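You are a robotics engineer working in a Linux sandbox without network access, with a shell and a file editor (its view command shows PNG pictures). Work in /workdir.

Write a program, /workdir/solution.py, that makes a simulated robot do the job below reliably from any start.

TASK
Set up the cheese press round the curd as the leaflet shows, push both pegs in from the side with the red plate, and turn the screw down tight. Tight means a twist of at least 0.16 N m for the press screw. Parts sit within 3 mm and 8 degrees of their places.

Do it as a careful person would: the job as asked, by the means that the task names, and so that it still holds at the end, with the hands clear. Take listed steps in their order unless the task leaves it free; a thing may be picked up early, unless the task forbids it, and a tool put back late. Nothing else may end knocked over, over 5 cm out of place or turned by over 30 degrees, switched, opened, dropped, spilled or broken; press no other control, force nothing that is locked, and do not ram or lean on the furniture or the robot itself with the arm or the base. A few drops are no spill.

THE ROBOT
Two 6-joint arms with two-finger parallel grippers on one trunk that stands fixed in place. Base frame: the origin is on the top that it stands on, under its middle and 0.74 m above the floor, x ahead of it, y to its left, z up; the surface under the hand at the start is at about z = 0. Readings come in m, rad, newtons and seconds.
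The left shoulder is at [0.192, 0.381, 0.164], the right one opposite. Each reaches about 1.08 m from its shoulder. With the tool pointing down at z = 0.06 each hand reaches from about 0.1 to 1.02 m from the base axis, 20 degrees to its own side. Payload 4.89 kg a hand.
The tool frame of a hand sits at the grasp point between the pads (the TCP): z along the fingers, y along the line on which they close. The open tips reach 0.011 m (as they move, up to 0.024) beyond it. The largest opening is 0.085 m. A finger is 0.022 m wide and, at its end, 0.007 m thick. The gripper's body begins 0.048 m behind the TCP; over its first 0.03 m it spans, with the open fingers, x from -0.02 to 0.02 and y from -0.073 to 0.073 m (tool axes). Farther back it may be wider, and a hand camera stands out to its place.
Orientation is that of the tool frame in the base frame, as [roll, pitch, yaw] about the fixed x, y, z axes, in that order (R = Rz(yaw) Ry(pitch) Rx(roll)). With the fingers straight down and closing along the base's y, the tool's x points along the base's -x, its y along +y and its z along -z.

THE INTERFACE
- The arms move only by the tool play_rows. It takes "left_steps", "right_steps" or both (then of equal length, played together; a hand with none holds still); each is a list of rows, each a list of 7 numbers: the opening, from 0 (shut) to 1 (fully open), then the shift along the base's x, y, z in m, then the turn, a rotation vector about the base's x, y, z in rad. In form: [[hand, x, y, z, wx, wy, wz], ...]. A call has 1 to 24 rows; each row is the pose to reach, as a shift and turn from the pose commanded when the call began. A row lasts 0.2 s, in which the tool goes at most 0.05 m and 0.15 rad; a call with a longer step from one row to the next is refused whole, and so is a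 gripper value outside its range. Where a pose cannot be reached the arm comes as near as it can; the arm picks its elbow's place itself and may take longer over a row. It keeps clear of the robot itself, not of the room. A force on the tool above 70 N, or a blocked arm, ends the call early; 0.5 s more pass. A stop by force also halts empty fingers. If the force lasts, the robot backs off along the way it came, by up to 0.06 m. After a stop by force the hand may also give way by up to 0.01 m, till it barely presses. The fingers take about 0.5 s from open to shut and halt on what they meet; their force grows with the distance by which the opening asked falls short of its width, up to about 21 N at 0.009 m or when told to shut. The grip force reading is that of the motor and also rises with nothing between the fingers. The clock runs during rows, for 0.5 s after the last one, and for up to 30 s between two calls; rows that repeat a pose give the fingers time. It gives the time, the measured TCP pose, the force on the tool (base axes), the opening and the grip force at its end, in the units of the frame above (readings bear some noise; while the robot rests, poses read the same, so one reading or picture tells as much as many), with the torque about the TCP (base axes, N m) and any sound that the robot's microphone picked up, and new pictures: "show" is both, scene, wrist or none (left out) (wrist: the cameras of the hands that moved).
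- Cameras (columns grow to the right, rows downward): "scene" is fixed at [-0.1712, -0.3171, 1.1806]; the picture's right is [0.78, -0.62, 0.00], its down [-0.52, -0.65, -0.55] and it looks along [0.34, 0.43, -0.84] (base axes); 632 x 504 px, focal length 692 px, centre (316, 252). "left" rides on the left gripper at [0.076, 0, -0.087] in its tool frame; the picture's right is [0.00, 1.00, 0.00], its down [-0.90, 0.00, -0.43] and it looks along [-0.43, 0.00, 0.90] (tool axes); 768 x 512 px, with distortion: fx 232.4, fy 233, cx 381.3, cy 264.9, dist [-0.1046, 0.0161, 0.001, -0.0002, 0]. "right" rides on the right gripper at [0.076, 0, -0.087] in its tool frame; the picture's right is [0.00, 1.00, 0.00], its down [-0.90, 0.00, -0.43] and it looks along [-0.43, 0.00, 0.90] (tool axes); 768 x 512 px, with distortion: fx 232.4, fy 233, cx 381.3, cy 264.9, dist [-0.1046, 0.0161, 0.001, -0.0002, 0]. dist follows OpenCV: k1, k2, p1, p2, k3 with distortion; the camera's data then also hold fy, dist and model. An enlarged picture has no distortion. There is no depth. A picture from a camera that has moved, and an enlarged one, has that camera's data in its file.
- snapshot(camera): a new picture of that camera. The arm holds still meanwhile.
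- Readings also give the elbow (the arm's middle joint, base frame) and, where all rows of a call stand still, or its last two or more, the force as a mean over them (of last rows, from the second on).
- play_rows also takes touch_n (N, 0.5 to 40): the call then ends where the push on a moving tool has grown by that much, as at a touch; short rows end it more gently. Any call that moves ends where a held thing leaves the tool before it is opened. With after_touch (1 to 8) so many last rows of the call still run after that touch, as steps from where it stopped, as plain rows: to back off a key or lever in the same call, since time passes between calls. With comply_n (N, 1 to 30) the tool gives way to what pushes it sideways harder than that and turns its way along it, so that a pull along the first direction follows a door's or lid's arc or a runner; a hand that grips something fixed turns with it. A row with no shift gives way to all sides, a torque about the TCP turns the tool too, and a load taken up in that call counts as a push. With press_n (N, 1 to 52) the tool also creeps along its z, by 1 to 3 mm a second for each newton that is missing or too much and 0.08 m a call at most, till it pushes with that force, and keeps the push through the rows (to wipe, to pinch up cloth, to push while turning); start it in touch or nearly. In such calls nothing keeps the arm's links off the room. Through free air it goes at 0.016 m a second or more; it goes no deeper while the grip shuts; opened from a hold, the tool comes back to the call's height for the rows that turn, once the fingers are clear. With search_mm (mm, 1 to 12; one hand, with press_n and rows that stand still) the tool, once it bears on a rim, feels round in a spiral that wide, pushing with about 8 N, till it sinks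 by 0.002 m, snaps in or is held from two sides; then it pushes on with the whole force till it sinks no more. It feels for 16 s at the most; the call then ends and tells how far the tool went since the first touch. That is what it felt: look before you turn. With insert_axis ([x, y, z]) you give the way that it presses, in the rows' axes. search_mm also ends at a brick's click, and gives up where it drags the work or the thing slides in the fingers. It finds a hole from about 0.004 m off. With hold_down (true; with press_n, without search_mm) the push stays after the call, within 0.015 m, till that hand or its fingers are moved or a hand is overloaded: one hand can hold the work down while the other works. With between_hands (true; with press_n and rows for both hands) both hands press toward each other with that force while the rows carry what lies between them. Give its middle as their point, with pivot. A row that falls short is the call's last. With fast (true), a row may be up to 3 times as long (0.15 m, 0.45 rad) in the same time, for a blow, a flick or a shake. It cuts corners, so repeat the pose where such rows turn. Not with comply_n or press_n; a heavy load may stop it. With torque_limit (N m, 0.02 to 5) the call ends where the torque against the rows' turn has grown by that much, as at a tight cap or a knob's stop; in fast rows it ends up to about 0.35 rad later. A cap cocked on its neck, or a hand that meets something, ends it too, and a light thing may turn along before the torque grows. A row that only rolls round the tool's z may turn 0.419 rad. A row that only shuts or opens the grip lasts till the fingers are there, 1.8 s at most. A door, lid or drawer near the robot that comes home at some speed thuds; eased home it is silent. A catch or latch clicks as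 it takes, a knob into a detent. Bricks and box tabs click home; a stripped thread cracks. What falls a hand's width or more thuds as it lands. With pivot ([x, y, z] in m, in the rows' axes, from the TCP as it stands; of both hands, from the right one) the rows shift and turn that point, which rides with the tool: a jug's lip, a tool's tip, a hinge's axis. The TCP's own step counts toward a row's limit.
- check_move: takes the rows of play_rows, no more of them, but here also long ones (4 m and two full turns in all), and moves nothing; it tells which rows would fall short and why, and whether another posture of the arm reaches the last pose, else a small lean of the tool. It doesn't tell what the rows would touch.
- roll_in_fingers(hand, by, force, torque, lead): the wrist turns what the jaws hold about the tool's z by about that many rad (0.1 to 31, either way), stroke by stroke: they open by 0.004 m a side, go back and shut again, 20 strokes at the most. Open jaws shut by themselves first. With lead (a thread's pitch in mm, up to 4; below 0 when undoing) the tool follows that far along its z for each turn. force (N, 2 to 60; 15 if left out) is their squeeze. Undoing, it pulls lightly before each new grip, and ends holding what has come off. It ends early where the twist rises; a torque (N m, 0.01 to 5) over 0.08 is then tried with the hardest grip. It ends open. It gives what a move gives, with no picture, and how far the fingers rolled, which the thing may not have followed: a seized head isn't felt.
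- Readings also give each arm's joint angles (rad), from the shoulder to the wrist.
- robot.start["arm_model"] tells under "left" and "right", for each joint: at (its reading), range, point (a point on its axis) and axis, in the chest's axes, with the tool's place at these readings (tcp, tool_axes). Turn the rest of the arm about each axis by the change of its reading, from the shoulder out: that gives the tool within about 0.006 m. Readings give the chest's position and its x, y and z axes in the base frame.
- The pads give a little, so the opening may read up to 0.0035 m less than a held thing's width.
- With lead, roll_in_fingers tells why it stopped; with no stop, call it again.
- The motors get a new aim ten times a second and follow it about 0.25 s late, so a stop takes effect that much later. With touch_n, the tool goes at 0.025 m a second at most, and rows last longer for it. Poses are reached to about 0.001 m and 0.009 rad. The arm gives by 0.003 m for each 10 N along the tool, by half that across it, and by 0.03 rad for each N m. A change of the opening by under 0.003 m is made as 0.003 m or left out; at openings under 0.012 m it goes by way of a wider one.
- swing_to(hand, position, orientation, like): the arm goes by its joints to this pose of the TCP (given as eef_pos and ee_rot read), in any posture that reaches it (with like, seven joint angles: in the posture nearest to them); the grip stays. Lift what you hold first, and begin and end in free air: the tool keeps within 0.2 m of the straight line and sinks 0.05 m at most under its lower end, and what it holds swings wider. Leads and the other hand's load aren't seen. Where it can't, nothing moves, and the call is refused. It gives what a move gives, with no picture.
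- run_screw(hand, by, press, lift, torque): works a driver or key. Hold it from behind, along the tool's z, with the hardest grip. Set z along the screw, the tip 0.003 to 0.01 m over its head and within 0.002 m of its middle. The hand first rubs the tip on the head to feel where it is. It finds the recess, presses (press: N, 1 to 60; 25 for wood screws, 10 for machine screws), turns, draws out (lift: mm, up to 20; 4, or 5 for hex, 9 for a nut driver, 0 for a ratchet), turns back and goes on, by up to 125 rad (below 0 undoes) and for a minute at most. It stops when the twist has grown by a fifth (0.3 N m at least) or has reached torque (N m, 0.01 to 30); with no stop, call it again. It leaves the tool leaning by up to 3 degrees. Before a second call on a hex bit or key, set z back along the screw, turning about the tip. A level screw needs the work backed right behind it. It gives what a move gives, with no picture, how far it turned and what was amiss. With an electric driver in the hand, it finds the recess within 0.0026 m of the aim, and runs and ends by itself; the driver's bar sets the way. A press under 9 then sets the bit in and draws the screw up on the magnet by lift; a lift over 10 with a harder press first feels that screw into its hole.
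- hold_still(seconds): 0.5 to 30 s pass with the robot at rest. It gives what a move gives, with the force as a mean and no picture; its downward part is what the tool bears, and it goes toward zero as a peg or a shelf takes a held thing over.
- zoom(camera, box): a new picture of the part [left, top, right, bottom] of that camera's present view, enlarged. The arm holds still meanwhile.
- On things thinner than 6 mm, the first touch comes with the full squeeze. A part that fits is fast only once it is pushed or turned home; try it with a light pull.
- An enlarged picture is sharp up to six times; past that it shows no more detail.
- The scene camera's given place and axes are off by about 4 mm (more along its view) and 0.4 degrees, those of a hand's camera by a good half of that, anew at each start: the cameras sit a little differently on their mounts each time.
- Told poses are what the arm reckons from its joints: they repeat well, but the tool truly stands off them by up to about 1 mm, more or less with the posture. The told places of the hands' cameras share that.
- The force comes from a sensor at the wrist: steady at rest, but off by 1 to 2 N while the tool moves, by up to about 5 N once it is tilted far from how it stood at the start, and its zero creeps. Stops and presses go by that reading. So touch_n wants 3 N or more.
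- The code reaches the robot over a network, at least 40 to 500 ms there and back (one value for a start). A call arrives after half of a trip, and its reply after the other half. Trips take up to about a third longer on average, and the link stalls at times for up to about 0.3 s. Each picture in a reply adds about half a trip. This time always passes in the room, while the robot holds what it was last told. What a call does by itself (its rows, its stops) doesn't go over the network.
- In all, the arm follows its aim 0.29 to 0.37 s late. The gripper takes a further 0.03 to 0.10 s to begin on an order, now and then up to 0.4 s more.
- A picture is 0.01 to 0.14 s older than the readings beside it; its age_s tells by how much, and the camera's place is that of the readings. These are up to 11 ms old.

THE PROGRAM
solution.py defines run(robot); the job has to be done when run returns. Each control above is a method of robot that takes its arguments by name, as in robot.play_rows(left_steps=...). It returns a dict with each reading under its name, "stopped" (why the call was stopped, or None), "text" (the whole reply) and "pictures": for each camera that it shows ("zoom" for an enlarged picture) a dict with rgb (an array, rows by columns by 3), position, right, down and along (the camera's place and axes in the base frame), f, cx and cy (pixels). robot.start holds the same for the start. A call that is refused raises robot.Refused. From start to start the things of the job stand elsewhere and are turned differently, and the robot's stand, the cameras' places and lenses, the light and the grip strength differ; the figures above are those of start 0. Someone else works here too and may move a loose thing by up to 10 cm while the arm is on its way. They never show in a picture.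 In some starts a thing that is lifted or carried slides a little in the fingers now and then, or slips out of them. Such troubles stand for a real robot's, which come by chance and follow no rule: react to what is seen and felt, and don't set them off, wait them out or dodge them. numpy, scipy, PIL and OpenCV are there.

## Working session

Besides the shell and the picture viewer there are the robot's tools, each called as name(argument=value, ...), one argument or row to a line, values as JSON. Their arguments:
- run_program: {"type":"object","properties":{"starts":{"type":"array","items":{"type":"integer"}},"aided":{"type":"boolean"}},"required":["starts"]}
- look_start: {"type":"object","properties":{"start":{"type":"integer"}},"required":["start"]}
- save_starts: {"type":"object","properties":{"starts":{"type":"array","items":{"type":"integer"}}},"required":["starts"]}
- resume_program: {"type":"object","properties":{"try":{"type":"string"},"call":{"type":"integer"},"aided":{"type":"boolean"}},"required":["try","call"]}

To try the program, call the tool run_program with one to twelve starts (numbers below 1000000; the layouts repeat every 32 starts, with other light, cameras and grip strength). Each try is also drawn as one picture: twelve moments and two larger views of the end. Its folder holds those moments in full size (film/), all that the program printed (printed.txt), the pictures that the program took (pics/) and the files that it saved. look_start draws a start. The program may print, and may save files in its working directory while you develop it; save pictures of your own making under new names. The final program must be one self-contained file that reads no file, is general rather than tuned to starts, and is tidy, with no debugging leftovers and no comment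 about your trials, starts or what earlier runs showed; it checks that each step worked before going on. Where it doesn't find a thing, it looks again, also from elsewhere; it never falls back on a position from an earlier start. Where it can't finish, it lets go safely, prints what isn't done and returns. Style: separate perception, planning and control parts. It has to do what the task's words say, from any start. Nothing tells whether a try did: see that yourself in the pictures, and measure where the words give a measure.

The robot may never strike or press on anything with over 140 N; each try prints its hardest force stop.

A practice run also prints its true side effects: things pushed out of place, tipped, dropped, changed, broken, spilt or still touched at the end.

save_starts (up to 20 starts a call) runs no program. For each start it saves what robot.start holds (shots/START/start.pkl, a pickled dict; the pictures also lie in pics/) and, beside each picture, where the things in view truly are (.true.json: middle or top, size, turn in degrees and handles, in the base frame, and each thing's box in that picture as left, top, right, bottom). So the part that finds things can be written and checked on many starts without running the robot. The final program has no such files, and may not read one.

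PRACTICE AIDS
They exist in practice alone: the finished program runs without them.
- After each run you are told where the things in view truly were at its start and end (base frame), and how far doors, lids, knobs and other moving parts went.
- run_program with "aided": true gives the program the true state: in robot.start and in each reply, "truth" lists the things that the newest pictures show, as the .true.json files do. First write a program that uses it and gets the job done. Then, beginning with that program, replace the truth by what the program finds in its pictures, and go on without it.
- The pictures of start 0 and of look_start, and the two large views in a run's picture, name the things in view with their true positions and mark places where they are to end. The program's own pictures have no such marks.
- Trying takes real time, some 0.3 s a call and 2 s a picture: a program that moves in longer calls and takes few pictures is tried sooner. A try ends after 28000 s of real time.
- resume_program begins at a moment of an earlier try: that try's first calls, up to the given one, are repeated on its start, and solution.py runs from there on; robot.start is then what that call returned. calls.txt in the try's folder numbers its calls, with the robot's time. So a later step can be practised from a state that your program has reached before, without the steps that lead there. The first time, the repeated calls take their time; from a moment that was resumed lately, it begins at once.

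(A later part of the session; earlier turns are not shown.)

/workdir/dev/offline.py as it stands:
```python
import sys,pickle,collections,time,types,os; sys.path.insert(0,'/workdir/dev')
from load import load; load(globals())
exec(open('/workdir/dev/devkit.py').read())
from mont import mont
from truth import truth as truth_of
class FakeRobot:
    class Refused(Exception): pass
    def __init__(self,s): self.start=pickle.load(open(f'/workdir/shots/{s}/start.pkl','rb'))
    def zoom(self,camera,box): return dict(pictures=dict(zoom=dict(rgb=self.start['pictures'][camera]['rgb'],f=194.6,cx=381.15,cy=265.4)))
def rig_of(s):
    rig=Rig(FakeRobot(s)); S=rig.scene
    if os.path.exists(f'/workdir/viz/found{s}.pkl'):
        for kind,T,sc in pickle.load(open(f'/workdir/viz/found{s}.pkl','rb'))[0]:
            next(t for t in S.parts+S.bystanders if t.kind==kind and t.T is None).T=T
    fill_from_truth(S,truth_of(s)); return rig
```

run_program(
  starts=[208,209,210,212,213,216,217,219],
)

```text
start 208: the program ran to its end; ended at 1416 s after 578 calls; force stops 0; side effects: none; picture: runs/064_start208/film.png
truly, at the start (base frame, m): cheese press base middle [0.338, 0.012, 0.021], turned -90.0 degrees; press post middle [0.448, -0.06, 0.096], turned -111.0 degrees; locking peg middle [0.39, -0.374, 0.006], turned -120.0 degrees; press post middle [0.287, -0.212, 0.017], turned 65.0 degrees; locking peg middle [0.236, -0.24, 0.006], turned -46.0 degrees; whey dish middle [0.268, 0.229, 0.012], turned -3.0 degrees; drainer middle [0.23, 0.365, 0.009], turned 167.0 degrees; round curd middle [0.555, 0.369, 0.018], turned -115.0 degrees; mould hoop middle [0.45, 0.201, 0.026], turned 102.0 degrees; follower middle [0.188, -0.157, 0.017], turned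 -12.0 degrees; pressure block middle [0.32, -0.133, 0.013], turned -97.0 degrees; cross beam middle [0.144, 0.013, 0.015], turned 60.0 degrees; press screw middle [0.381, -0.181, 0.016], turned 176.0 degrees; leaflet middle [0.621, 0.046, 0.133], turned -90.0 degrees; post holder middle [0.445, -0.24, 0.017], turned -90.0 degrees; gingerbread man middle [0.46, -0.445, 0.045], turned -90.0 degrees
truly, at the end (base frame, m): cheese press base middle [0.338, 0.012, 0.021], turned -90.0 degrees; press post middle [0.338, -0.076, 0.107], turned -90.0 degrees; locking peg middle [0.335, 0.1, 0.182], turned -90.0 degrees; press post middle [0.338, 0.101, 0.107], turned -90.0 degrees; locking peg middle [0.333, -0.076, 0.182], turned -91.0 degrees; whey dish middle [0.338, 0.012, 0.048], turned -15.0 degrees; drainer middle [0.338, 0.012, 0.049], turned -153.0 degrees; round curd middle [0.339, 0.012, 0.063], turned -159.0 degrees; mould hoop middle [0.338, 0.012, 0.071], turned 103.0 degrees; follower middle [0.338, 0.012, 0.097], turned 18.0 degrees; pressure block middle [0.338, 0.012, 0.115], turned -83.0 degrees; cross beam middle [0.338, 0.012, 0.169], turned 90.0 degrees; press screw middle [0.338, 0.012, 0.173], turned -144.0 degrees; door gable middle [0.475, -0.575, 0.059], turned -90.0 degrees; side wall middle [0.375, -0.575, 0.038], turned -90.0 degrees; garden board middle [0.38, -0.815, 0.011], turned -90.0 degrees
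trouble: the dish slipped out of the left hand
the press is set up, pegged and tight

start 209: the program ran to its end; ended at 1304 s after 550 calls; force stops 0; side effects: none; picture: runs/064_start209/film.png
truly, at the start (base frame, m): cheese press base middle [0.361, -0.078, 0.021], turned -89.0 degrees; press post middle [0.621, -0.436, 0.096], turned 47.0 degrees; locking peg middle [0.284, -0.318, 0.006], turned -94.0 degrees; press post middle [0.47, -0.187, 0.096], turned 28.0 degrees; locking peg middle [0.266, -0.362, 0.006], turned -68.0 degrees; whey dish middle [0.245, 0.133, 0.012], turned -95.0 degrees; drainer middle [0.276, 0.279, 0.009], turned 109.0 degrees; round curd middle [0.553, 0.234, 0.018], turned 142.0 degrees; mould hoop middle [0.452, 0.331, 0.026], turned -90.0 degrees; pressure block middle [0.615, -0.3, 0.013], turned 80.0 degrees; cross beam middle [0.223, -0.091, 0.015], turned -100.0 degrees; press screw middle [0.407, -0.279, 0.044], turned -40.0 degrees; gingerbread man middle [0.46, -0.545, 0.045], turned -90.0 degrees; leaflet middle [0.619, -0.045, 0.133], turned -90.0 degrees; yellow lollipop middle [0.355, -0.557, 0.037], turned -90.0 degrees; door gable middle [0.475, -0.675, 0.059], turned -90.0 degrees
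truly, at the end (base frame, m): cheese press base middle [0.361, -0.078, 0.021], turned -89.0 degrees; press post middle [0.359, 0.01, 0.107], turned 91.0 degrees; locking peg middle [0.359, -0.167, 0.182], turned -89.0 degrees; press post middle [0.363, -0.166, 0.107], turned 91.0 degrees; locking peg middle [0.356, 0.009, 0.182], turned -88.0 degrees; whey dish middle [0.362, -0.078, 0.048], turned -123.0 degrees; drainer middle [0.361, -0.078, 0.049], turned 66.0 degrees; round curd middle [0.362, -0.078, 0.063], turned 128.0 degrees; mould hoop middle [0.361, -0.078, 0.071], turned -134.0 degrees; follower middle [0.361, -0.078, 0.097], turned -11.0 degrees; pressure block middle [0.361, -0.078, 0.115], turned 111.0 degrees; cross beam middle [0.362, -0.078, 0.169], turned -89.0 degrees; press screw middle [0.362, -0.078, 0.173], turned -7.0 degrees; door gable middle [0.475, -0.675, 0.059], turned -90.0 degrees; side wall middle [0.375, -0.675, 0.038], turned -90.0 degrees; yellow lollipop middle [0.355, -0.557, 0.037], turned -90.0 degrees
truly, parts that move: hall door turns from 0 (shut) to 100 (open) degrees: 69 at the start, 69 to 69 on the way, 69 at the end
trouble: the follower is not where it was seen
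the press is set up, pegged and tight

start 210: the program ran to its end; ended at 1731 s after 761 calls; force stops 0; side effects: none; picture: runs/064_start210/film.png
truly, at the start (base frame, m): cheese press base middle [0.343, 0.121, 0.021], turned -93.0 degrees; press post middle [0.451, 0.229, 0.096], turned 53.0 degrees; locking peg middle [0.145, -0.235, 0.006], turned 32.0 degrees; press post middle [0.341, -0.043, 0.096], turned -154.0 degrees; locking peg middle [0.152, -0.335, 0.006], turned -88.0 degrees; whey dish middle [0.25, 0.318, 0.012], turned -93.0 degrees; drainer middle [0.277, 0.473, 0.009], turned -88.0 degrees; round curd middle [0.344, 0.603, 0.018], turned -58.0 degrees; mould hoop middle [0.37, 0.309, 0.026], turned -84.0 degrees; follower middle [0.132, 0.127, 0.017], turned 59.0 degrees; pressure block middle [0.312, -0.108, 0.013], turned -93.0 degrees; cross beam middle [0.224, 0.092, 0.015], turned -87.0 degrees; press screw middle [0.458, 0.025, 0.016], turned -179.0 degrees; post holder middle [0.445, -0.14, 0.017], turned -90.0 degrees; leaflet middle [0.623, 0.168, 0.133], turned -89.0 degrees; curd saucer middle [0.41, 0.435, 0.004], turned -90.0 degrees
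truly, at the end (base frame, m): cheese press base middle [0.345, 0.12, 0.021], turned -93.0 degrees; press post middle [0.34, 0.032, 0.107], turned 87.0 degrees; locking peg middle [0.336, 0.033, 0.182], turned 88.0 degrees; press post middle [0.349, 0.209, 0.107], turned -93.0 degrees; locking peg middle [0.345, 0.208, 0.182], turned -93.0 degrees; whey dish middle [0.344, 0.12, 0.048], turned -66.0 degrees; drainer middle [0.343, 0.121, 0.049], turned -165.0 degrees; round curd middle [0.343, 0.121, 0.063], turned -134.0 degrees; mould hoop middle [0.342, 0.121, 0.071], turned -118.0 degrees; follower middle [0.342, 0.122, 0.097], turned 86.0 degrees; pressure block middle [0.342, 0.122, 0.115], turned -66.0 degrees; cross beam middle [0.345, 0.121, 0.169], turned 87.0 degrees; press screw middle [0.345, 0.121, 0.173], turned 49.0 degrees; garden board middle [0.38, -0.715, 0.011], turned -90.0 degrees; leaflet middle [0.618, -0.715, 0.133], turned -90.0 degrees; sugar stick middle [0.224, -0.715, 0.015], turned 0.0 degrees
trouble: the base is not where it was seen
trouble: the fingers did not shut on the peg as they should
trouble: the left arm could not go all the way
trouble: the left arm could not go all the way
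the press is set up, pegged and tight

start 212: the program ran to its end; ended at 1458 s after 564 calls; force stops 0; side effects: none; picture: runs/064_start212/film.png
truly, at the start (base frame, m): cheese press base middle [0.287, 0.052, 0.021], turned -91.0 degrees; press post middle [0.248, -0.216, 0.096], turned 111.0 degrees; locking peg middle [0.112, -0.274, 0.009], turned 112.0 degrees; press post middle [0.224, -0.154, 0.096], turned -30.0 degrees; locking peg middle [0.013, -0.174, 0.006], turned -172.0 degrees; whey dish middle [0.307, 0.264, 0.012], turned -88.0 degrees; drainer middle [0.222, 0.385, 0.009], turned -5.0 degrees; round curd middle [0.526, 0.381, 0.018], turned 151.0 degrees; mould hoop middle [0.101, 0.232, 0.026], turned -169.0 degrees; follower middle [0.084, 0.106, 0.017], turned -28.0 degrees; pressure block middle [0.404, -0.036, 0.013], turned -54.0 degrees; cross beam middle [0.18, 0.065, 0.015], turned -90.0 degrees; press screw middle [0.304, -0.313, 0.016], turned 168.0 degrees; leaflet middle [0.574, 0.094, 0.133], turned -91.0 degrees; post holder middle [0.395, -0.19, 0.017], turned -90.0 degrees; curd saucer middle [0.36, 0.385, 0.004], turned -90.0 degrees
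truly, at the end (base frame, m): cheese press base middle [0.287, 0.052, 0.021], turned -91.0 degrees; press post middle [0.29, 0.14, 0.107], turned 88.0 degrees; locking peg middle [0.286, 0.14, 0.182], turned -92.0 degrees; press post middle [0.285, -0.036, 0.107], turned -91.0 degrees; locking peg middle [0.28, -0.036, 0.182], turned -90.0 degrees; whey dish middle [0.287, 0.052, 0.048], turned -106.0 degrees; drainer middle [0.287, 0.052, 0.049], turned -67.0 degrees; round curd middle [0.287, 0.052, 0.063], turned 106.0 degrees; mould hoop middle [0.288, 0.053, 0.071], turned 159.0 degrees; follower middle [0.288, 0.053, 0.097], turned -13.0 degrees; pressure block middle [0.287, 0.052, 0.115], turned -55.0 degrees; cross beam middle [0.287, 0.052, 0.169], turned -92.0 degrees; press screw middle [0.287, 0.052, 0.173], turned 159.0 degrees; leaflet middle [0.568, -0.765, 0.133], turned -90.0 degrees; garden board middle [0.33, -0.765, 0.011], turned -90.0 degrees; door gable middle [0.425, -0.525, 0.059], turned -90.0 degrees
trouble: the dish slipped out of the left hand
the press is set up, pegged and tight

start 213: the program ran to its end; ended at 1314 s after 526 calls; force stops 0; side effects: none; picture: runs/064_start213/film.png
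truly, at the start (base frame, m): cheese press base middle [0.322, -0.084, 0.021], turned -92.0 degrees; press post middle [0.168, -0.191, 0.096], turned 148.0 degrees; locking peg middle [0.349, -0.358, 0.006], turned -3.0 degrees; press post middle [0.573, -0.415, 0.096], turned -82.0 degrees; locking peg middle [0.26, -0.284, 0.006], turned -170.0 degrees; whey dish middle [0.275, 0.132, 0.012], turned 165.0 degrees; drainer middle [0.123, 0.227, 0.009], turned 22.0 degrees; round curd middle [0.323, 0.294, 0.018], turned -70.0 degrees; mould hoop middle [0.403, 0.102, 0.026], turned 5.0 degrees; follower middle [0.332, -0.278, 0.017], turned -12.0 degrees; pressure block middle [0.201, -0.516, 0.013], turned -68.0 degrees; cross beam middle [0.159, -0.018, 0.015], turned 91.0 degrees; press screw middle [0.468, -0.188, 0.016], turned -1.0 degrees; gingerbread man middle [0.46, -0.545, 0.045], turned -90.0 degrees; yellow lollipop middle [0.355, -0.557, 0.037], turned -90.0 degrees; red lollipop middle [0.27, -0.533, 0.037], turned -90.0 degrees
truly, at the end (base frame, m): cheese press base middle [0.322, -0.084, 0.021], turned -92.0 degrees; press post middle [0.326, 0.004, 0.107], turned -92.0 degrees; locking peg middle [0.314, -0.172, 0.182], turned -94.0 degrees; press post middle [0.318, -0.172, 0.107], turned 87.0 degrees; locking peg middle [0.323, 0.004, 0.182], turned -93.0 degrees; whey dish middle [0.322, -0.085, 0.048], turned 162.0 degrees; drainer middle [0.322, -0.084, 0.049], turned 5.0 degrees; round curd middle [0.322, -0.084, 0.063], turned -117.0 degrees; mould hoop middle [0.322, -0.084, 0.071], turned -12.0 degrees; follower middle [0.322, -0.085, 0.097], turned 15.0 degrees; pressure block middle [0.322, -0.084, 0.115], turned 35.0 degrees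; cross beam middle [0.322, -0.084, 0.169], turned 87.0 degrees; press screw middle [0.322, -0.084, 0.173], turned 80.0 degrees; door gable middle [0.475, -0.675, 0.059], turned -90.0 degrees; side wall middle [0.375, -0.675, 0.038], turned -90.0 degrees; yellow lollipop middle [0.355, -0.557, 0.037], turned -90.0 degrees
truly, parts that move: hall door turns from 0 (shut) to 100 (open) degrees: 69 at the start, 69 to 69 on the way, 69 at the end
the press is set up, pegged and tight

start 216: the program ran to its end; ended at 1184 s after 530 calls; force stops 0; side effects: none; picture: runs/064_start216/film.png
truly, at the start (base frame, m): cheese press base middle [0.374, 0.198, 0.021], turned -95.0 degrees; press post middle [0.356, -0.15, 0.096], turned -36.0 degrees; locking peg middle [0.322, -0.065, 0.006], turned -128.0 degrees; press post middle [0.342, 0.034, 0.096], turned -131.0 degrees; locking peg middle [0.118, -0.128, 0.006], turned -9.0 degrees; whey dish middle [0.255, 0.408, 0.012], turned 79.0 degrees; drainer middle [0.306, 0.696, 0.009], turned 164.0 degrees; round curd middle [0.56, 0.535, 0.018], turned 60.0 degrees; mould hoop middle [0.498, 0.42, 0.026], turned 102.0 degrees; follower middle [0.186, -0.016, 0.017], turned 162.0 degrees; pressure block middle [0.1, 0.283, 0.013], turned 120.0 degrees; cross beam middle [0.23, 0.173, 0.015], turned -82.0 degrees; press screw middle [0.546, -0.172, 0.016], turned 106.0 degrees; curd saucer middle [0.41, 0.535, 0.004], turned -90.0 degrees; post holder middle [0.445, -0.04, 0.017], turned -90.0 degrees; leaflet middle [0.601, 0.128, 0.133], turned -92.0 degrees
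truly, at the end (base frame, m): cheese press base middle [0.374, 0.198, 0.021], turned -95.0 degrees; press post middle [0.382, 0.285, 0.107], turned 84.0 degrees; locking peg middle [0.362, 0.111, 0.182], turned -96.0 degrees; press post middle [0.365, 0.11, 0.107], turned -95.0 degrees; locking peg middle [0.378, 0.286, 0.182], turned -95.0 degrees; whey dish middle [0.374, 0.198, 0.048], turned -32.0 degrees; drainer middle [0.374, 0.198, 0.049], turned 83.0 degrees; round curd middle [0.374, 0.197, 0.063], turned 24.0 degrees; mould hoop middle [0.374, 0.198, 0.071], turned 62.0 degrees; follower middle [0.373, 0.198, 0.097], turned -158.0 degrees; pressure block middle [0.374, 0.198, 0.115], turned 115.0 degrees; cross beam middle [0.374, 0.198, 0.169], turned -96.0 degrees; press screw middle [0.374, 0.198, 0.173], turned 137.0 degrees; garden board middle [0.38, -0.615, 0.011], turned -90.0 degrees; leaflet middle [0.618, -0.615, 0.133], turned -90.0 degrees; curd saucer middle [0.41, 0.535, 0.004], turned -90.0 degrees
the press is set up, pegged and tight

start 217: the program ran to its end; ended at 1237 s after 545 calls; force stops 0; side effects: none; picture: runs/064_start217/film.png
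truly, at the start (base frame, m): cheese press base middle [0.345, 0.102, 0.021], turned -89.0 degrees; press post middle [0.289, -0.136, 0.096], turned 165.0 degrees; locking peg middle [0.312, -0.062, 0.006], turned 117.0 degrees; press post middle [0.347, -0.124, 0.096], turned 125.0 degrees; locking peg middle [0.194, -0.319, 0.006], turned 168.0 degrees; whey dish middle [0.181, 0.275, 0.012], turned 20.0 degrees; drainer middle [0.222, 0.451, 0.009], turned 82.0 degrees; round curd middle [0.369, 0.536, 0.018], turned -164.0 degrees; mould hoop middle [0.415, 0.329, 0.026], turned 1.0 degrees; follower middle [0.572, -0.145, 0.017], turned -133.0 degrees; pressure block middle [0.061, -0.128, 0.013], turned 9.0 degrees; cross beam middle [0.222, 0.05, 0.015], turned -86.0 degrees; press screw middle [0.368, -0.233, 0.016], turned -156.0 degrees; leaflet middle [0.612, 0.155, 0.133], turned -90.0 degrees; gingerbread man middle [0.46, -0.345, 0.045], turned -90.0 degrees; post holder middle [0.445, -0.14, 0.017], turned -90.0 degrees
truly, at the end (base frame, m): cheese press base middle [0.345, 0.102, 0.021], turned -89.0 degrees; press post middle [0.345, 0.19, 0.107], turned 90.0 degrees; locking peg middle [0.341, 0.19, 0.182], turned -90.0 degrees; press post middle [0.346, 0.014, 0.107], turned 91.0 degrees; locking peg middle [0.342, 0.014, 0.182], turned -90.0 degrees; whey dish middle [0.346, 0.103, 0.048], turned 20.0 degrees; drainer middle [0.346, 0.102, 0.049], turned 173.0 degrees; round curd middle [0.346, 0.103, 0.063], turned 123.0 degrees; mould hoop middle [0.345, 0.103, 0.071], turned -13.0 degrees; follower middle [0.345, 0.103, 0.097], turned -132.0 degrees; pressure block middle [0.345, 0.103, 0.115], turned -6.0 degrees; cross beam middle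 [0.345, 0.102, 0.169], turned -90.0 degrees; press screw middle [0.345, 0.102, 0.173], turned -156.0 degrees; garden board middle [0.38, -0.715, 0.011], turned -90.0 degrees; leaflet middle [0.618, -0.715, 0.133], turned -90.0 degrees; sugar stick middle [0.224, -0.715, 0.015], turned 0.0 degrees
the press is set up, pegged and tight

start 219: the program ran to its end; ended at 1118 s after 543 calls; force stops 0; side effects: none; picture: runs/064_start219/film.png
truly, at the start (base frame, m): cheese press base middle [0.337, 0.319, 0.021], turned -91.0 degrees; press post middle [0.53, -0.058, 0.096], turned -80.0 degrees; locking peg middle [0.351, 0.131, 0.006], turned -127.0 degrees; press post middle [0.43, -0.015, 0.096], turned -114.0 degrees; locking peg middle [0.328, 0.022, 0.006], turned 97.0 degrees; whey dish middle [0.209, 0.592, 0.012], turned -95.0 degrees; drainer middle [0.161, 0.751, 0.009], turned -61.0 degrees; round curd middle [0.534, 0.702, 0.018], turned -170.0 degrees; mould hoop middle [0.406, 0.507, 0.026], turned 54.0 degrees; follower middle [0.244, 0.12, 0.017], turned 62.0 degrees; pressure block middle [0.143, 0.067, 0.013], turned 84.0 degrees; cross beam middle [0.203, 0.301, 0.015], turned -96.0 degrees; press screw middle [0.414, 0.084, 0.044], turned -93.0 degrees; post holder middle [0.457, 0.111, 0.017], turned -90.0 degrees; curd saucer middle [0.41, 0.635, 0.004], turned -90.0 degrees; yellow lollipop middle [0.355, -0.157, 0.037], turned -90.0 degrees
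truly, at the end (base frame, m): cheese press base middle [0.337, 0.32, 0.021], turned -91.0 degrees; press post middle [0.335, 0.232, 0.107], turned -92.0 degrees; locking peg middle [0.336, 0.408, 0.182], turned -91.0 degrees; press post middle [0.339, 0.408, 0.107], turned 89.0 degrees; locking peg middle [0.331, 0.232, 0.182], turned -92.0 degrees; whey dish middle [0.337, 0.32, 0.048], turned -170.0 degrees; drainer middle [0.337, 0.32, 0.049], turned -152.0 degrees; round curd middle [0.338, 0.32, 0.063], turned 159.0 degrees; mould hoop middle [0.337, 0.32, 0.071], turned 23.0 degrees; follower middle [0.337, 0.319, 0.097], turned 106.0 degrees; pressure block middle [0.337, 0.319, 0.115], turned 143.0 degrees; cross beam middle [0.338, 0.32, 0.169], turned -91.0 degrees; press screw middle [0.338, 0.32, 0.173], turned -58.0 degrees; curd saucer middle [0.41, 0.635, 0.004], turned -90.0 degrees; garden board middle [0.38, -0.515, 0.011], turned -90.0 degrees; leaflet middle [0.619, -0.515, 0.133], turned -90.0 degrees
trouble: the left arm found no free route
trouble: the screw has to be taken another way
the press is set up, pegged and tight
```

View /workdir/runs/064_start210/film.png

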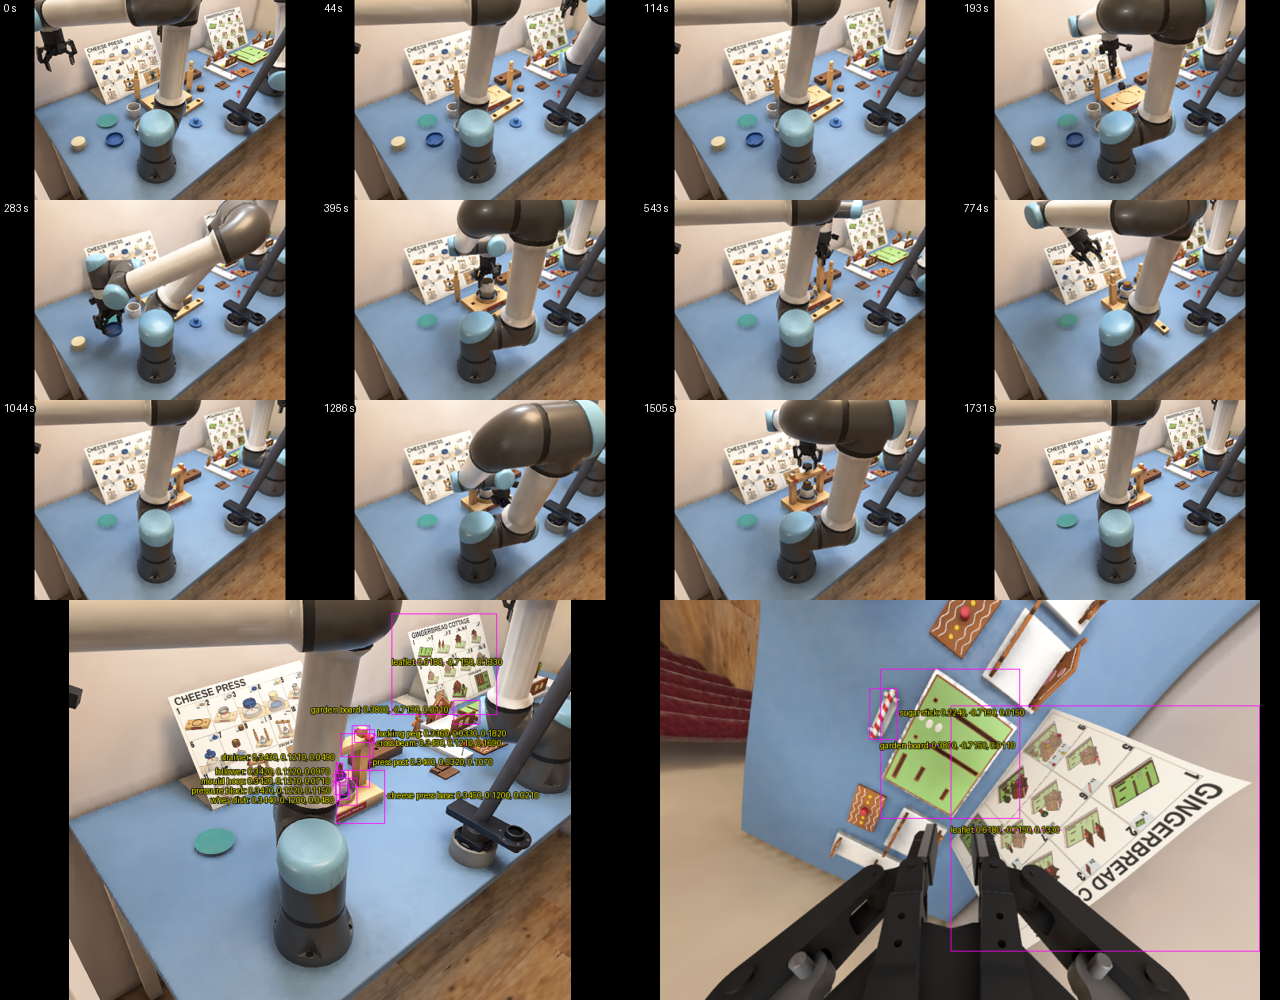

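```bash
cd /workdir; ls runs/064_start210 | head; cat dev/plain.py; cat src/55_places.py
```

```text
calls.txt
film
film.png
pics
printed.txt
solution.py
# views of a plain run's pictures, with the state of a spied run of the same start: plain_view(R, dir, n, 'right')
exec(open('/workdir/dev/replay.py').read())
def plain_view(R, d, n, name, gap=0.0):
    rig=R.rig; arm=next(a for a in rig.arms if a.name==name)
    J=json.load(open(f'/workdir/runs/{d}/pics/{n}_zoom.json'))
    C=pose(np.array([J['right'],J['down'],J['along']]).T,J['position']); C=frame(C[:3,3],C[:3,2],C[:3,0])
    T=C@inverse(CAMERA_MOUNT); q=arm.kinematics.solve(T)
    put(arm,T,q,gap)
    v=arm.view(dict(rgb=cv2.imread(f'/workdir/runs/{d}/pics/{n}_zoom.png')[...,::-1],f=J['f'],cx=J['cx'],cy=J['cy'])); v.tints; return v
def put(arm,T,q,gap=0.0):
    st=arm.rig.state; name=arm.name
    j=np.array(st[f'{name}_joint angles'],float); j[Kinematics.JOINTS]=np.ravel(q)
    st.update({f'{name}_joint angles':j,f'{name}_eef_pos':T[:3,3],f'{name}_ee_rot':Rotation.from_matrix(T[:3,:3]).as_euler('xyz'),f'{name}_finger_gap':gap}); arm.aim=T
def parked(arm):
    q=arm.parking(); put(arm,arm.kinematics.forward(q),q)
def show(S):
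    for t in S.parts+S.bystanders: print(f'  {t.kind:9s}',None if t.T is None else (np.round(t.middle,3),np.round(t.T[:3,2],2)),t.fitted)
def own_rig(R):
    st=pickle.load(open(R.cks[0],'rb'))['state']; r=FakeRobot(0); r.start={**r.start,**st}; R.rig=Rig(r); return R
# ======================================================================================
# Planning: where the parts belong
# ======================================================================================

Place = namedtuple("Place", "T way entry side")
Place.__doc__ = "A part's goal pose, and the way it moves into it and from how far; `side` is None for a spot on the table."

Fit = namedtuple("Fit", "entry play inside slack across pushes")
Fit.__doc__ = """How a part goes in, in millimetres: its travel, the room for opening the fingers, how far short of home it is
well inside its seat, and how far short and to the side it may seem to sit in the end; then the pushes to try, in newtons."""

FITS = {"dish": Fit(10, 3.7, 2, 2, 1.6, (4,)), "drainer": Fit(10, 1.7, 2, 2, 2.5, (4, 7)),
        "curd": Fit(18, 4, 3, 3, 1.6, ()), "hoop": Fit(41, 4, 9.5, 2, 2.5, (4, 7)),
        "follower": Fit(21, 4, 10.5, 2.5, 2.5, (4,)), "block": Fit(17, 4, 6.5, 2.5, 2.5, (4, 7)),
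        "post": Fit(29, 8, 14.4, 2, 3.5, (4, 9, 16)), "beam": Fit(53, 6, 25, 2, 3.5, (4, 8, 14)),
        "peg": Fit(42, 4, 22, 22, 3.5, (5,)), "screw": Fit(50, 4, 24, 24, 4, (4, 8))}

# For each part on the press's axis: the part that centres it, and its height over that part in millimetres.
STACK = {"dish": ("base", 36), "drainer": ("dish", 3.8), "curd": ("drainer", 5), "hoop": ("drainer", 5),
         "follower": ("hoop", 36), "block": ("follower", 21.3), "screw": ("beam", -16.3)}

# So much of a part's play is used to bring it nearer to the base's axis, lest small offsets add up in the stack.
INWARD = 0.5 * MM


def supports_of(scene, kind, side):
    """The parts besides the base that settle where a part has to go."""
    if kind == "peg":
        return [scene.fitted("post", side), scene.fitted("beam")]
    return [] if kind in ("dish", "post", "beam") else [scene.fitted(STACK[kind][0])]


def place_of(scene, kind, side=0):
    """Where a part belongs in the press as it stands."""
    base, supports, way = scene.base.T, supports_of(scene, kind, side), -Z
    if kind == "post":
        T = base @ shift(side * POST_SPAN, 0, BASE_TOP - POST_FOOT)
    elif kind == "beam":
        T = base @ shift((BASE_TOP - POST_FOOT + POST_SHOULDER) * Z)
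    elif kind == "peg":
        post, beam = supports
        hole, way = apply(post.T, POST_HOLE * Z), unit(beam.T[:3, 1] * [1, 1, 0])
        to_beam_side = (apply(beam.T, [side * POST_SPAN, -BEAM_SIDE, 0]) - hole) @ way
        T = frame(hole + (to_beam_side + PEG_SHAFT) * way, -way, base[:3, 0])
    else:
        centre = apply(supports[0].T if supports else base, STACK[kind][1] * MM * Z)
        inward = (base[:3, 3] - centre) * [1, 1, 0] * (kind != "screw")
        T = frame(centre + inward * min(0.5, INWARD / (np.linalg.norm(inward) + 1e-9)), Z, base[:3, 0])
    return Place(T, way, FITS[kind].entry * MM, side)


def turned_like(place, kind, T):
    """A place in which the part is turned as much like the pose T as its symmetry allows."""
    P = max(place.T @ symmetries(kind), key=lambda P: np.sum(P[:3, :3] * T[:3, :3]))
    return place._replace(T=P if kind in FOLDS else frame(P[:3, 3], P[:3, 2], T[:3, 0]))


def open_places(scene, kind):
    return [place_of(scene, kind, side) for side in ((-1, 1) if KIT.count(kind) > 1 else (0,)) if not scene.fitted(kind, side)]


def next_kind(scene):
    """The kind of part that the leaflet calls for next, or None once all are in."""
    return next((kind for kind in KIT[1:] if not all(part.fitted for part in scene.of_kind(kind))), None)


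def misfit(kind, T, place):
    """How a part at the pose T stands off a place: short of home along the way in, across that way, and in angle."""
    middle = BODIES[kind].middle
    offset = apply(place.T, middle) - apply(T, middle)
    short = offset @ place.way
    axes = (2, 0) if kind in FOLDS else (2,)
    angle = max(angle_between(T[:3, a] * (np.sign(T[:3, a] @ place.T[:3, a]) if a == 0 or kind in REVERSIBLE else 1),
                              place.T[:3, a]) for a in axes)
    return short, np.linalg.norm(offset - short * place.way), angle


def seat(scene, part):
    """Books a part as fitted if it sits in one of its open places; tells whether it does."""
    kind = part.kind
    for place in open_places(scene, kind):
        short, across, angle = misfit(kind, part.T, place)
        if (-(0.014 if kind == "screw" else 6 * MM) < short < (FITS[kind].slack + 0.5) * MM
                and across < FITS[kind].across * MM and angle < np.radians(6)):
            if kind not in ("peg", "screw"):
                aside = (part.middle - apply(place.T, part.body.middle)) * [1, 1, 0]
                part.T = shift(aside * (kind in STACK)) @ place.T
            part.fitted, part.side = True, place.side
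            return True
    return False


def landings(scene, kind, place):
    """Poses in which a part may come to rest when it slips out over its place: more or less in, askew, or toppled."""
    middle, lean = apply(place.T, BODIES[kind].middle), 0.012 / BODIES[kind].radius
    sides = [apply(turn(Z, k * np.pi / 3), X) for k in range(6)]
    askew = [shift(far * side) @ turn_about(middle, tilt * np.cross(side, Z)) @ place.T
             for side, far, tilt in itertools.product(sides, (0.006, 0.014), (-lean, 0, lean))]
    toppled = [shift(*(middle + aside)[:2], middle[2] - 0.02) @ turn(Z, yaw) @ rest
               for rest in (rests_of(kind)[1:] if kind in STACK else ())
               for aside in [0 * X] + [0.02 * side for side in sides]
               for yaw in np.arange(6 if abs(rest[2, 2]) < 0.99 else 1) * 1.1]
    part_way = [shift(-back * place.way) @ place.T for back in np.arange(0, place.entry, 0.008)]
    return part_way if kind == "peg" else part_way + [scene.lowered(kind, T) for T in askew + toppled]


def table_poses(kind):
    """The poses in which a part may be let go on the table; from a tilted one, follower and beam sink upright."""
    rests = rests_of(kind)
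    if kind in ("follower", "beam"):
        return [rests[0], set_down(kind, tipped(42)), rests[1]]
    return rests[1:2] if kind in ("peg", "screw") else rests


def table_places(scene, thing, near):
    """Places on the bare table where a thing could be set down, the roomiest and nearest first."""
    spots = np.array(list(itertools.product(np.arange(0.1, 0.52, 0.02), np.arange(-0.5, scene.left_edge - 0.08, 0.02), [0.01])))
    room = np.min([scene.distance(spots, 0.25, [thing])] + [capsule.depth(spots) - 0.03 for capsule in scene.stand], 0)
    merit = np.minimum(room, thing.body.radius + 0.06) - 0.1 * np.linalg.norm(spots - near * [1, 1, 0], axis=1)
    merit -= np.maximum(0.29 - np.min([np.linalg.norm((spots - base)[:, :2], axis=1) for base in scene.bases], 0), 0)
    for _ in range(6):
        spot = spots[np.argmax(merit)]
        merit[np.linalg.norm(spots - spot, axis=1) < 0.09] = -1
        for rest in table_poses(thing.kind):
            for yaw in np.arange(1 if abs(rest[2, 2]) > 0.99 and thing.kind not in FOLDS else 8) * 3 * np.pi / 4:
                T = shift(*spot[:2], 0) @ turn(Z, yaw) @ rest
                if scene.distance(apply(T, skin_of(thing.kind)[0][::5]), 0.03, [thing]).min() > 0.015:
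                    yield Place(T, -Z, 0.008, None)
```

```bash
cd /workdir && cat src/80_skills.py
```

```text
# ======================================================================================
# Control: handling the parts
# ======================================================================================

CURD_GAP, KNOB_GAP = 0.051, 0.066

# Twists of the press screw in N m: where it begins to bear, and what it is tightened to.
SNUG, TIGHT = 0.08, 0.26


def carrying_speed(arm):
    return 0.4 if arm.load.thing.kind == "curd" else 0.7


def observe(arm, thing):
    """Looks at a loose thing from where the hand is, and for it if it isn't where it was."""
    scene, views = arm.rig.scene, [arm.look(thing.corners, 0.012)]
    if scene.refit(thing, views, least=SURE) < SURE and not scene.relocate(thing, views + [arm.look()]):
        where, thing.T = thing.middle, None
        raise Trouble(f"the {thing.kind} is not where it was seen", where)


def close_in(arm, thing, tool):
    """Brings the open fingers round a thing, looking at it on the way; tells whether it lay as planned."""
    hold = inverse(grasp_frame(thing)) @ tool
    arm.move_to(tool @ shift(0, 0, -STANDOFF))
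    observe(arm, thing)
    if not close_to(grasp_frame(thing) @ hold, tool, 4 * MM, 0.07):
        return False
    arm.go(grasp_frame(thing) @ hold @ shift(0, 0, -0.035), 0.4)
    observe(arm, thing)
    if not close_to(grasp_frame(thing) @ hold, tool, 5 * MM, 0.09):
        arm.withdraw()
        return False
    tool = grasp_frame(thing) @ hold
    arm.go(tool @ shift(0, 0, -0.028), 0.3)
    touched = arm.go(tool, 0.08, touch_n=5)
    if distance(arm.tool, tool) > 2.5 * MM:
        raise (Trouble(f"the fingers met something beside the {thing.kind}", thing.middle) if touched
               else OutOfReach(f"the {arm.name} arm stopped short of the {thing.kind}"))
    return True


def approach(arm, thing, grasp, tool):
    """Closes in on a thing, from another side if it turns out to lie otherwise."""
    arm.grip(grasp.gap)
    for _ in range(3):
        with arm.heading_for(tool):
            if close_in(arm, thing, tool):
                return
        cost, tool = best_pick(arm, thing, grasp)
        if not np.isfinite(cost):
            break
    raise Trouble(f"the {thing.kind} has to be taken another way")


def take(arm, thing, grasp, tool):
    """Picks a thing up and measures how it sits in the hand."""
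    approach(arm, thing, grasp, tool)
    held, where = inverse(arm.tool) @ thing.T, thing.middle
    arm.grip(CURD_GAP if thing.kind == "curd" else 0.0)
    if thing.kind != "curd" and not -(8 if thing.kind == "screw" else 4) * MM < arm.gap - grasp.width < 3 * MM:
        arm.grip(grasp.gap)
        raise Trouble(f"the fingers did not shut on the {thing.kind} as they should", where)
    if thing.kind == "post" and abs(arm.gap - grasp.width) > 1.1 * MM:
        held = held @ tipped(90, Z)
    arm.load, arm.first_hold, arm.first_gap = Load(thing, held), held, arm.gap
    thing.T, thing.held = None, True
    start = arm.aim
    if arm.go(shift(0.014 * Z) @ start, 0.1, touch_n=12):
        arm.go(start, 0.1, touch_n=12)
        let_go(arm)
        raise Trouble(f"the {thing.kind} is caught on something", where)
    arm.go(shift(LIFT * Z) @ start, 0.4)
    measure_load(arm, [arm.look_at_load()])


def measure_load(arm, views):
    """Updates how the load sits in the hand, from views taken where the hand is now."""
    thing, sighting = arm.load.thing, arm.sight_load(views)
    if arm.load_astray or not sighting:
        raise arm.lost() if arm.is_empty() else Trouble(f"the {thing.kind} has shifted in the hand")
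    arm.load = Load(thing, inverse(arm.tool) @ sighting.T)


def sight_place(arm, place):
    """Measures the load and the press afresh; gives the place as it then turns out."""
    scene, thing = arm.rig.scene, arm.load.thing
    skin = skin_of(thing.kind)[0][::7]
    points = apply(arm.tool @ arm.load.T, skin)
    leading = points[points @ place.way > (points @ place.way).max() - 0.03]
    views = [arm.look(np.vstack([leading, leading + (place.T[:3, 3] - (arm.tool @ arm.load.T)[:3, 3]) / 2]), 0.012),
             arm.look(np.vstack([points, scene.base.corners]))]
    if thing.kind == "screw":
        views.append(arm.look_at_load())
    measure_load(arm, views)
    carried = arm.tool @ arm.load.T
    if place.side is not None:
        load = [(thing.body, carried)]
        if not scene.press_stands(views, load) and not scene.relocate_press(views + [arm.look()], load):
            raise Trouble("the base is not where it was seen", scene.base.middle)
        for support in supports_of(scene, thing.kind, place.side):
            scene.refit(support, views, 0.0015, 0.5, load)
        place = place_of(scene, thing.kind, place.side)
    return turned_like(place, thing.kind, carried)


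def tool_for(arm, place, back):
    """The tool's pose that holds the load `back` short of its place."""
    return shift(-back * place.way) @ place.T @ inverse(arm.load.T)


def hover(arm, place):
    """Carries the load to just before its place; gives that place as last seen."""
    for _ in range(4):
        cost, place = best_place(arm, arm.load, arm.gap, place)
        if not np.isfinite(cost):
            break
        with arm.heading_for(tool_for(arm, place, 0)):
            arm.move_to(tool_for(arm, place, place.entry + HOVER), carrying_speed(arm))
        place = sight_place(arm, place)
        if close_to(tool_for(arm, place, place.entry + HOVER), arm.aim, 8 * MM, 0.08):
            return place
    raise Trouble(f"the {arm.load.thing.kind} can't be brought to its place as it is held")


def push_in(arm, place, aside):
    """Moves the load into its place, harder if it sticks; gives how far short of home it ends."""
    kind = arm.load.thing.kind
    arm.go(shift(aside) @ tool_for(arm, place, place.entry - 2 * MM), 0.2)
    if kind == "curd":
        arm.go(tool_for(arm, place, 0.7 * MM), 0.08)
    further = MM if kind == "peg" else 7 * MM
    for force in FITS[kind].pushes if place.side is not None else FITS[kind].pushes[:1]:
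        arm.go(shift(aside) @ tool_for(arm, place, -further), 0.05, touch_n=force)
        if misfit(kind, arm.tool @ arm.load.T, place)[0] < 1.5 * MM:
            break
    return misfit(kind, arm.tool @ arm.load.T, place)[0]


def insert(arm, place, attempt):
    """From just before its place, moves the load home; where it won't go, backs out again. Tells whether it may be let go.

    A part that binds well inside its seat would drag that along if pulled out, but settles once the fingers open."""
    kind, clear = arm.load.thing.kind, arm.aim
    inside = 0.01 if place.side is None else FITS[kind].inside * MM
    arm.go(tool_for(arm, place, place.entry), 0.3)
    place = sight_place(arm, place)
    if close_to(tool_for(arm, place, place.entry), arm.aim, 4 * MM, 0.05):
        aside = place.T[:3, :3] @ apply(turn(Z, 2.1 * attempt), 0.7 * MM * X) * (attempt > 1)
        if push_in(arm, place, aside) < inside:
            return True
    arm.go(shift(((clear - arm.aim)[:3, 3] @ place.way) * place.way) @ arm.aim, 0.1)
    return False


def centre_mould(arm):
    """Slides the hoop, which is in its seat and still held, onto the base's axis; drainer and curd go along."""
    scene, before = arm.rig.scene, (arm.tool @ arm.load.T)[:3, 3]
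    aside = (scene.base.T[:3, 3] - before) * [1, 1, 0]
    if np.linalg.norm(aside) > 0.7 * MM:
        arm.go(shift(aside + 0.8 * MM * Z) @ arm.aim, 0.03, touch_n=4)
        for part in scene.of_kind("drainer", "curd"):
            part.T = shift(((arm.tool @ arm.load.T)[:3, 3] - before) * [1, 1, 0]) @ part.T


def let_go(arm):
    """Opens the fingers and draws the hand back."""
    thing, held = arm.load
    thing.T, thing.held, arm.load = arm.tool @ held, False, None
    arm.grip(released_gap(thing.kind, CURD_WIDTH if thing.kind == "curd" else arm.gap))
    arm.go(arm.aim @ shift(0, 0, -0.025), 0.15)
    arm.go(arm.aim @ shift(0, 0, 0.025 - STANDOFF), 0.4)


def deliver(arm, place):
    """Takes the load to its place, lets go, and checks by eye how it sits."""
    thing = arm.load.thing
    for attempt in range(5):
        place = hover(arm, place)
        with arm.heading_for(tool_for(arm, place, 0)):
            if insert(arm, place, attempt):
                break
    else:
        raise Trouble(f"the {thing.kind} would not go into its place", place.T[:3, 3])
    if thing.kind == "hoop" and place.side is not None:
        centre_mould(arm)
    let_go(arm)
    if place.side is None:
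        sunk = levelled(thing.kind, thing.T)
        thing.T = shift(-lowest_point(thing.kind, sunk) * Z) @ sunk
        observe(arm, thing)
    else:
        check_fit(arm, thing, place)


def check_fit(arm, thing, place):
    """Books a part that has just been let go as fitted, if it is seen to sit in its place."""
    scene, views = arm.rig.scene, [arm.look(thing.corners)]
    if misfit(thing.kind, thing.T, place)[0] > FITS[thing.kind].slack * MM:
        thing.T = best_of(settle(thing.kind, T, views, scene.scenery([thing]), 0.003, 1.5) for T in (thing.T, place.T)).T
    if scene.refit(thing, views, 0.003, 1.5) < DOUBTFUL or not seat(scene, thing):
        raise Trouble(f"the {thing.kind} does not seem to sit right", thing.middle)


def set_aside(arm):
    """Puts the load down on a free spot of the table, or else on what lies under it; gives where it then is.

    The load may not sit in the hand as believed, so it is carried slowly and lowered by touch from well above."""
    thing = arm.load.thing
    with suppress(Trouble):
        for spot in table_places(arm.rig.scene, thing, arm.tool[:3, 3]):
            cost, place = best_place(arm, arm.load, arm.gap, spot)
            if np.isfinite(cost) and arm.travel(tool_for(arm, place, HOVER + 1.2 * thing.body.radius), 0.35):
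                break
    if not arm.load:
        return arm.tool[:3, 3]
    height = lowest_point(thing.kind, arm.tool @ arm.load.T)
    with suppress(OutOfReach):
        arm.go(shift((0.7 * MM - height if thing.kind == "curd" else -0.02 - height) * Z) @ arm.aim, 0.08, touch_n=4)
    let_go(arm)
    return thing.middle


def shove_clear(shove):
    """Pushes a lying thing out into the open with the shut finger tips."""
    arm, tool, parking, thing, _, way = shove
    arm.other.park(parking)
    arm.grip(0.0)
    with arm.heading_for(tool):
        if close_in(arm, thing, tool):
            start = arm.aim
            arm.go(shift(way) @ start, 0.1, touch_n=4 if thing.kind == "curd" else 5)
            thing.T = shift((arm.aim - start)[:3, 3]) @ thing.T
            arm.follow([[shift(-4 * MM * unit(way)) @ arm.aim], [arm.aim @ shift(0, 0, -STANDOFF)]], 0.3)


def peg_gap(scene, peg):
    return misfit("peg", peg.T, place_of(scene, "peg", peg.side))[0]


def push_home(rig, peg):
    """Pushes a peg's head up to the beam with the shut fingers."""
    scene = rig.scene
    way = place_of(scene, "peg", peg.side).way
    chosen = best_hand(rig, lambda arm: best_push(arm, peg, way))
    if not chosen:
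        raise Trouble("no hand can get behind the peg")
    arm, tool, parking = chosen
    arm.other.park(parking)
    arm.grip(0.0)
    behind = shift(-(peg_gap(scene, peg) + 6 * MM) * way) @ tool
    with arm.heading_for(tool):
        arm.move_to(behind @ shift(0, 0, -0.05))
        arm.go(behind, 0.2)
        arm.go(shift(1.5 * MM * way) @ tool, 0.03, touch_n=4)
    arm.go(behind, 0.2)
    arm.go(behind @ shift(0, 0, -STANDOFF), 0.4)
    peg.T = shift(peg_gap(scene, peg) * way) @ peg.T
    go_to_viewpoint(arm, apply(peg.T, PEG_SHAFT * Z), 0.19, 0.0, 0.0)
    check_peg(arm, peg)


def check_peg(arm, peg):
    scene = arm.rig.scene
    views = [arm.look(peg.corners, 0.025)]
    for thing in supports_of(scene, "peg", peg.side):
        scene.refit(thing, views, 0.002, 0.3)
    if scene.refit(peg, views, 0.003, 0.5) < DOUBTFUL:
        raise Trouble("a peg is not where it was put", peg.middle)


def screw_gap(scene):
    """How far the screw's tip stands over the pressure block."""
    block = scene.fitted("block")
    return scene.fitted("screw").T[2, 3] - apply(block.T, block.body.high[2] * Z)[2]


def check_screw(arm, screw):
    scene, beam = arm.rig.scene, arm.rig.scene.fitted("beam")
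    views = [arm.look(screw.corners), arm.look(beam.corners)]
    if min(scene.refit(beam, views, 0.002, 0.5), scene.refit(screw, views, 0.002, 3)) < DOUBTFUL:
        raise Trouble("the screw is not where it was put", screw.middle)


def wind(arm, screw):
    """Grips the knob and turns it through a stroke; tells whether it came tight.

    The arm overruns a stop by torque, so near the end the knob is turned in small steps, with the twist read after each."""
    def screwed(angle):
        return shift(-angle * SCREW_PITCH / (2 * np.pi) * Z) @ start @ turn(Z, angle)

    start, first_roll, zero = arm.aim, arm.joints[5], arm.reading("moment")[2]
    arm.grip(0.0)
    angle, twist, small_steps = 0.0, 0.0, 4
    for _ in range(120):
        if twist > TIGHT or angle > STROKE - 0.02 or not 0.042 < arm.gap < 0.054:
            break
        if small_steps > 0 or twist > SNUG:
            angles, small_steps = [angle + 0.03] * 3, small_steps - 1
            stopped = arm.play([screwed(a) for a in angles])
        else:
            angles = np.minimum(np.arange(angle, STROKE, 0.1)[:24] + 0.1, STROKE)
            stopped = arm.play([screwed(a) for a in angles], torque_limit=SNUG)
        angle, twist = angles[-1], arm.reading("moment")[2] - zero
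        if stopped:
            angle, small_steps = abs(arm.joints[5] - first_roll), 12
    arm.grip(KNOB_GAP)
    screw.T = screwed(angle) @ inverse(start) @ screw.T
    if twist > TIGHT:
        return True
    if angle < STROKE - 0.02:
        raise Trouble("the fingers could not turn the screw's knob", screw.middle)
    arm.follow([[screwed(angle) @ turn(Z, -back) for back in np.linspace(0, angle, 4)]])
    return False


def tighten(rig):
    """Turns the screw down till it resists with the twist TIGHT."""
    scene, screw = rig.scene, rig.scene.fitted("screw")
    chosen = best_hand(rig, lambda arm: best_knob_grip(arm, screw, KNOB_GAP))
    if not chosen:
        raise Trouble("no hand can get at the screw")
    arm, tool, parking = chosen
    arm.other.park(parking)
    arm.grip(KNOB_GAP)
    arm.move_to(shift(STANDOFF * Z) @ tool)
    check_screw(arm, screw)
    tool = knob_pose(screw, tool)
    arm.go(shift(0.03 * Z) @ tool, 0.3)
    if arm.go(tool, 0.08, touch_n=5):
        raise Trouble("the fingers met the screw's knob", screw.middle)
    strokes = int((max(screw_gap(scene), 0) + 4 * MM) / (SCREW_PITCH * STROKE / (2 * np.pi))) + 1
    tight = any(wind(arm, screw) for _ in range(strokes))
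    arm.go(shift(STANDOFF * Z) @ arm.aim, 0.3)
    check_screw(arm, screw)
    if not tight:
        raise Trouble("the screw did not come tight", screw.middle)
    if screw_gap(scene) > 6 * MM:
        raise Trouble("the screw is stuck above the block", screw.middle)
```

```bash
cd /workdir && head -c 600 runs/064_start210/calls.txt; echo; wc runs/064_start210/calls.txt; ls runs/064_start210/pics | wc -l; ls runs/064_start210/pics | head; ls -d runs/*_start18 runs/*_start146 runs/*_start114; sed -n 1,80p dev/replay.py
```

```text
1 0.1 s zoom
2 0.2 s zoom
3 4.5 s play_rows
4 4.5 s zoom
5 6.4 s play_rows
6 6.4 s zoom
7 10.7 s play_rows
8 10.8 s zoom
9 12.7 s play_rows
10 12.7 s zoom
11 26.9 s play_rows
12 28.2 s play_rows
13 32.2 s play_rows
14 32.3 s zoom
15 34.6 s play_rows
16 34.6 s zoom
17 36.7 s play_rows
18 36.7 s zoom
19 39.0 s play_rows
20 39.0 s zoom
21 41.9 s play_rows
22 42.0 s zoom
23 44.2 s play_rows
24 44.3 s zoom
25 46.5 s play_rows
26 46.6 s zoom
27 49.5 s play_rows
28 54.8 s play_rows
29 57.3 s play_rows
30 57.4 s zoom
31 59.3 s play_rows
32 59.3 s zoom
33 65.1 s play_rows
34 67.5 s play_rows
35 67.5 s 
  761  3044 15668 runs/064_start210/calls.txt
484
000_left.json
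000_left.png
000_right.json
000_right.png
000_scene.json
000_scene.png
001_zoom.json
001_zoom.png
002_zoom.json
002_zoom.png
runs/007_start18
runs/022_start18
runs/035_start18
runs/036_start18
runs/041_start114
runs/045_start146
runs/058_start18
# load a spied run: R=Run('024_start7'); R.at(n) -> (rig, view) for the look made at call n
exec(open('/workdir/dev/offline.py').read())
import glob, json
class Run:
    def __init__(self,name):
        self.dir='/workdir/runs/'+name; self.looks=[]
        with open(self.dir+'/looks.pkl','rb') as f:
            while True:
                try: self.looks.append(pickle.load(f))
                except EOFError: break
        pics=sorted(glob.glob(self.dir+'/pics/*_zoom.png'),key=lambda p:int(os.path.basename(p).split('_')[0]))[2*(int(name[:3])<29):]
        for l,p in zip(self.looks,pics): l['pic']=p
        self.by={l['n']:l for l in self.looks}
        s=int(name.split('start')[1].split('_')[0]); self.rig=Rig(FakeRobot(s if s<20 else 0)); self.cks=sorted(glob.glob(self.dir+'/ck*.pkl'))
    def restore(self,ck):
        rig=self.rig; S=rig.scene; things=S.parts+S.bystanders; S.left_edge=ck['edge']; rig.state.update(ck['state'])
        for t,v in zip(things,ck['things']): t.T,t.held,t.fitted,t.side=v
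        for a,c in zip(rig.arms,ck['arms']):
            a.camera.correction=c['corr']; a.camera.calibrated=c.get('cal',True); a.aim=c['aim']; a.opening=c['opening']; a.camera.samples=[np.tile(c['table'],(5,1))]
            a.load=c['load'] and Load(things[c['load'][0]],c['load'][1])
        if ck.get('heights') is not None: S.set_clutter(ck["heights"], [])
        return rig
    def ck(self,n): return self.restore(pickle.load(open(f'{self.dir}/ck{n:04d}.pkl','rb')))
    def view(self,n):
        l=self.by[n]; self.restore(l); self.arm=arm=next(a for a in self.rig.arms if a.name==l['arm']); K=l['lens']
        self.truth=l['truth']
        v=arm.view(dict(rgb=cv2.imread(l['pic'])[...,::-1],f=K[0,0],cx=K[0,2]+0.5,cy=K[1,2]+0.5)); v.tints; return v
    def views(self,*ns): return [self.view(n) for n in ns]
    def between(self,a,b): return [n for n in self.by if a<=n<=b]
    def err(self,kind,T):
        c=[np.array(t['centre'])-apply(T,BODIES[kind].middle) for t in self.truth if ALL.get(t['name'])==kind]
        return np.round(-min(c,key=np.linalg.norm)*1000,1) if c else None
mm=lambda v: np.round(np.asarray(v)*1000,1)
```

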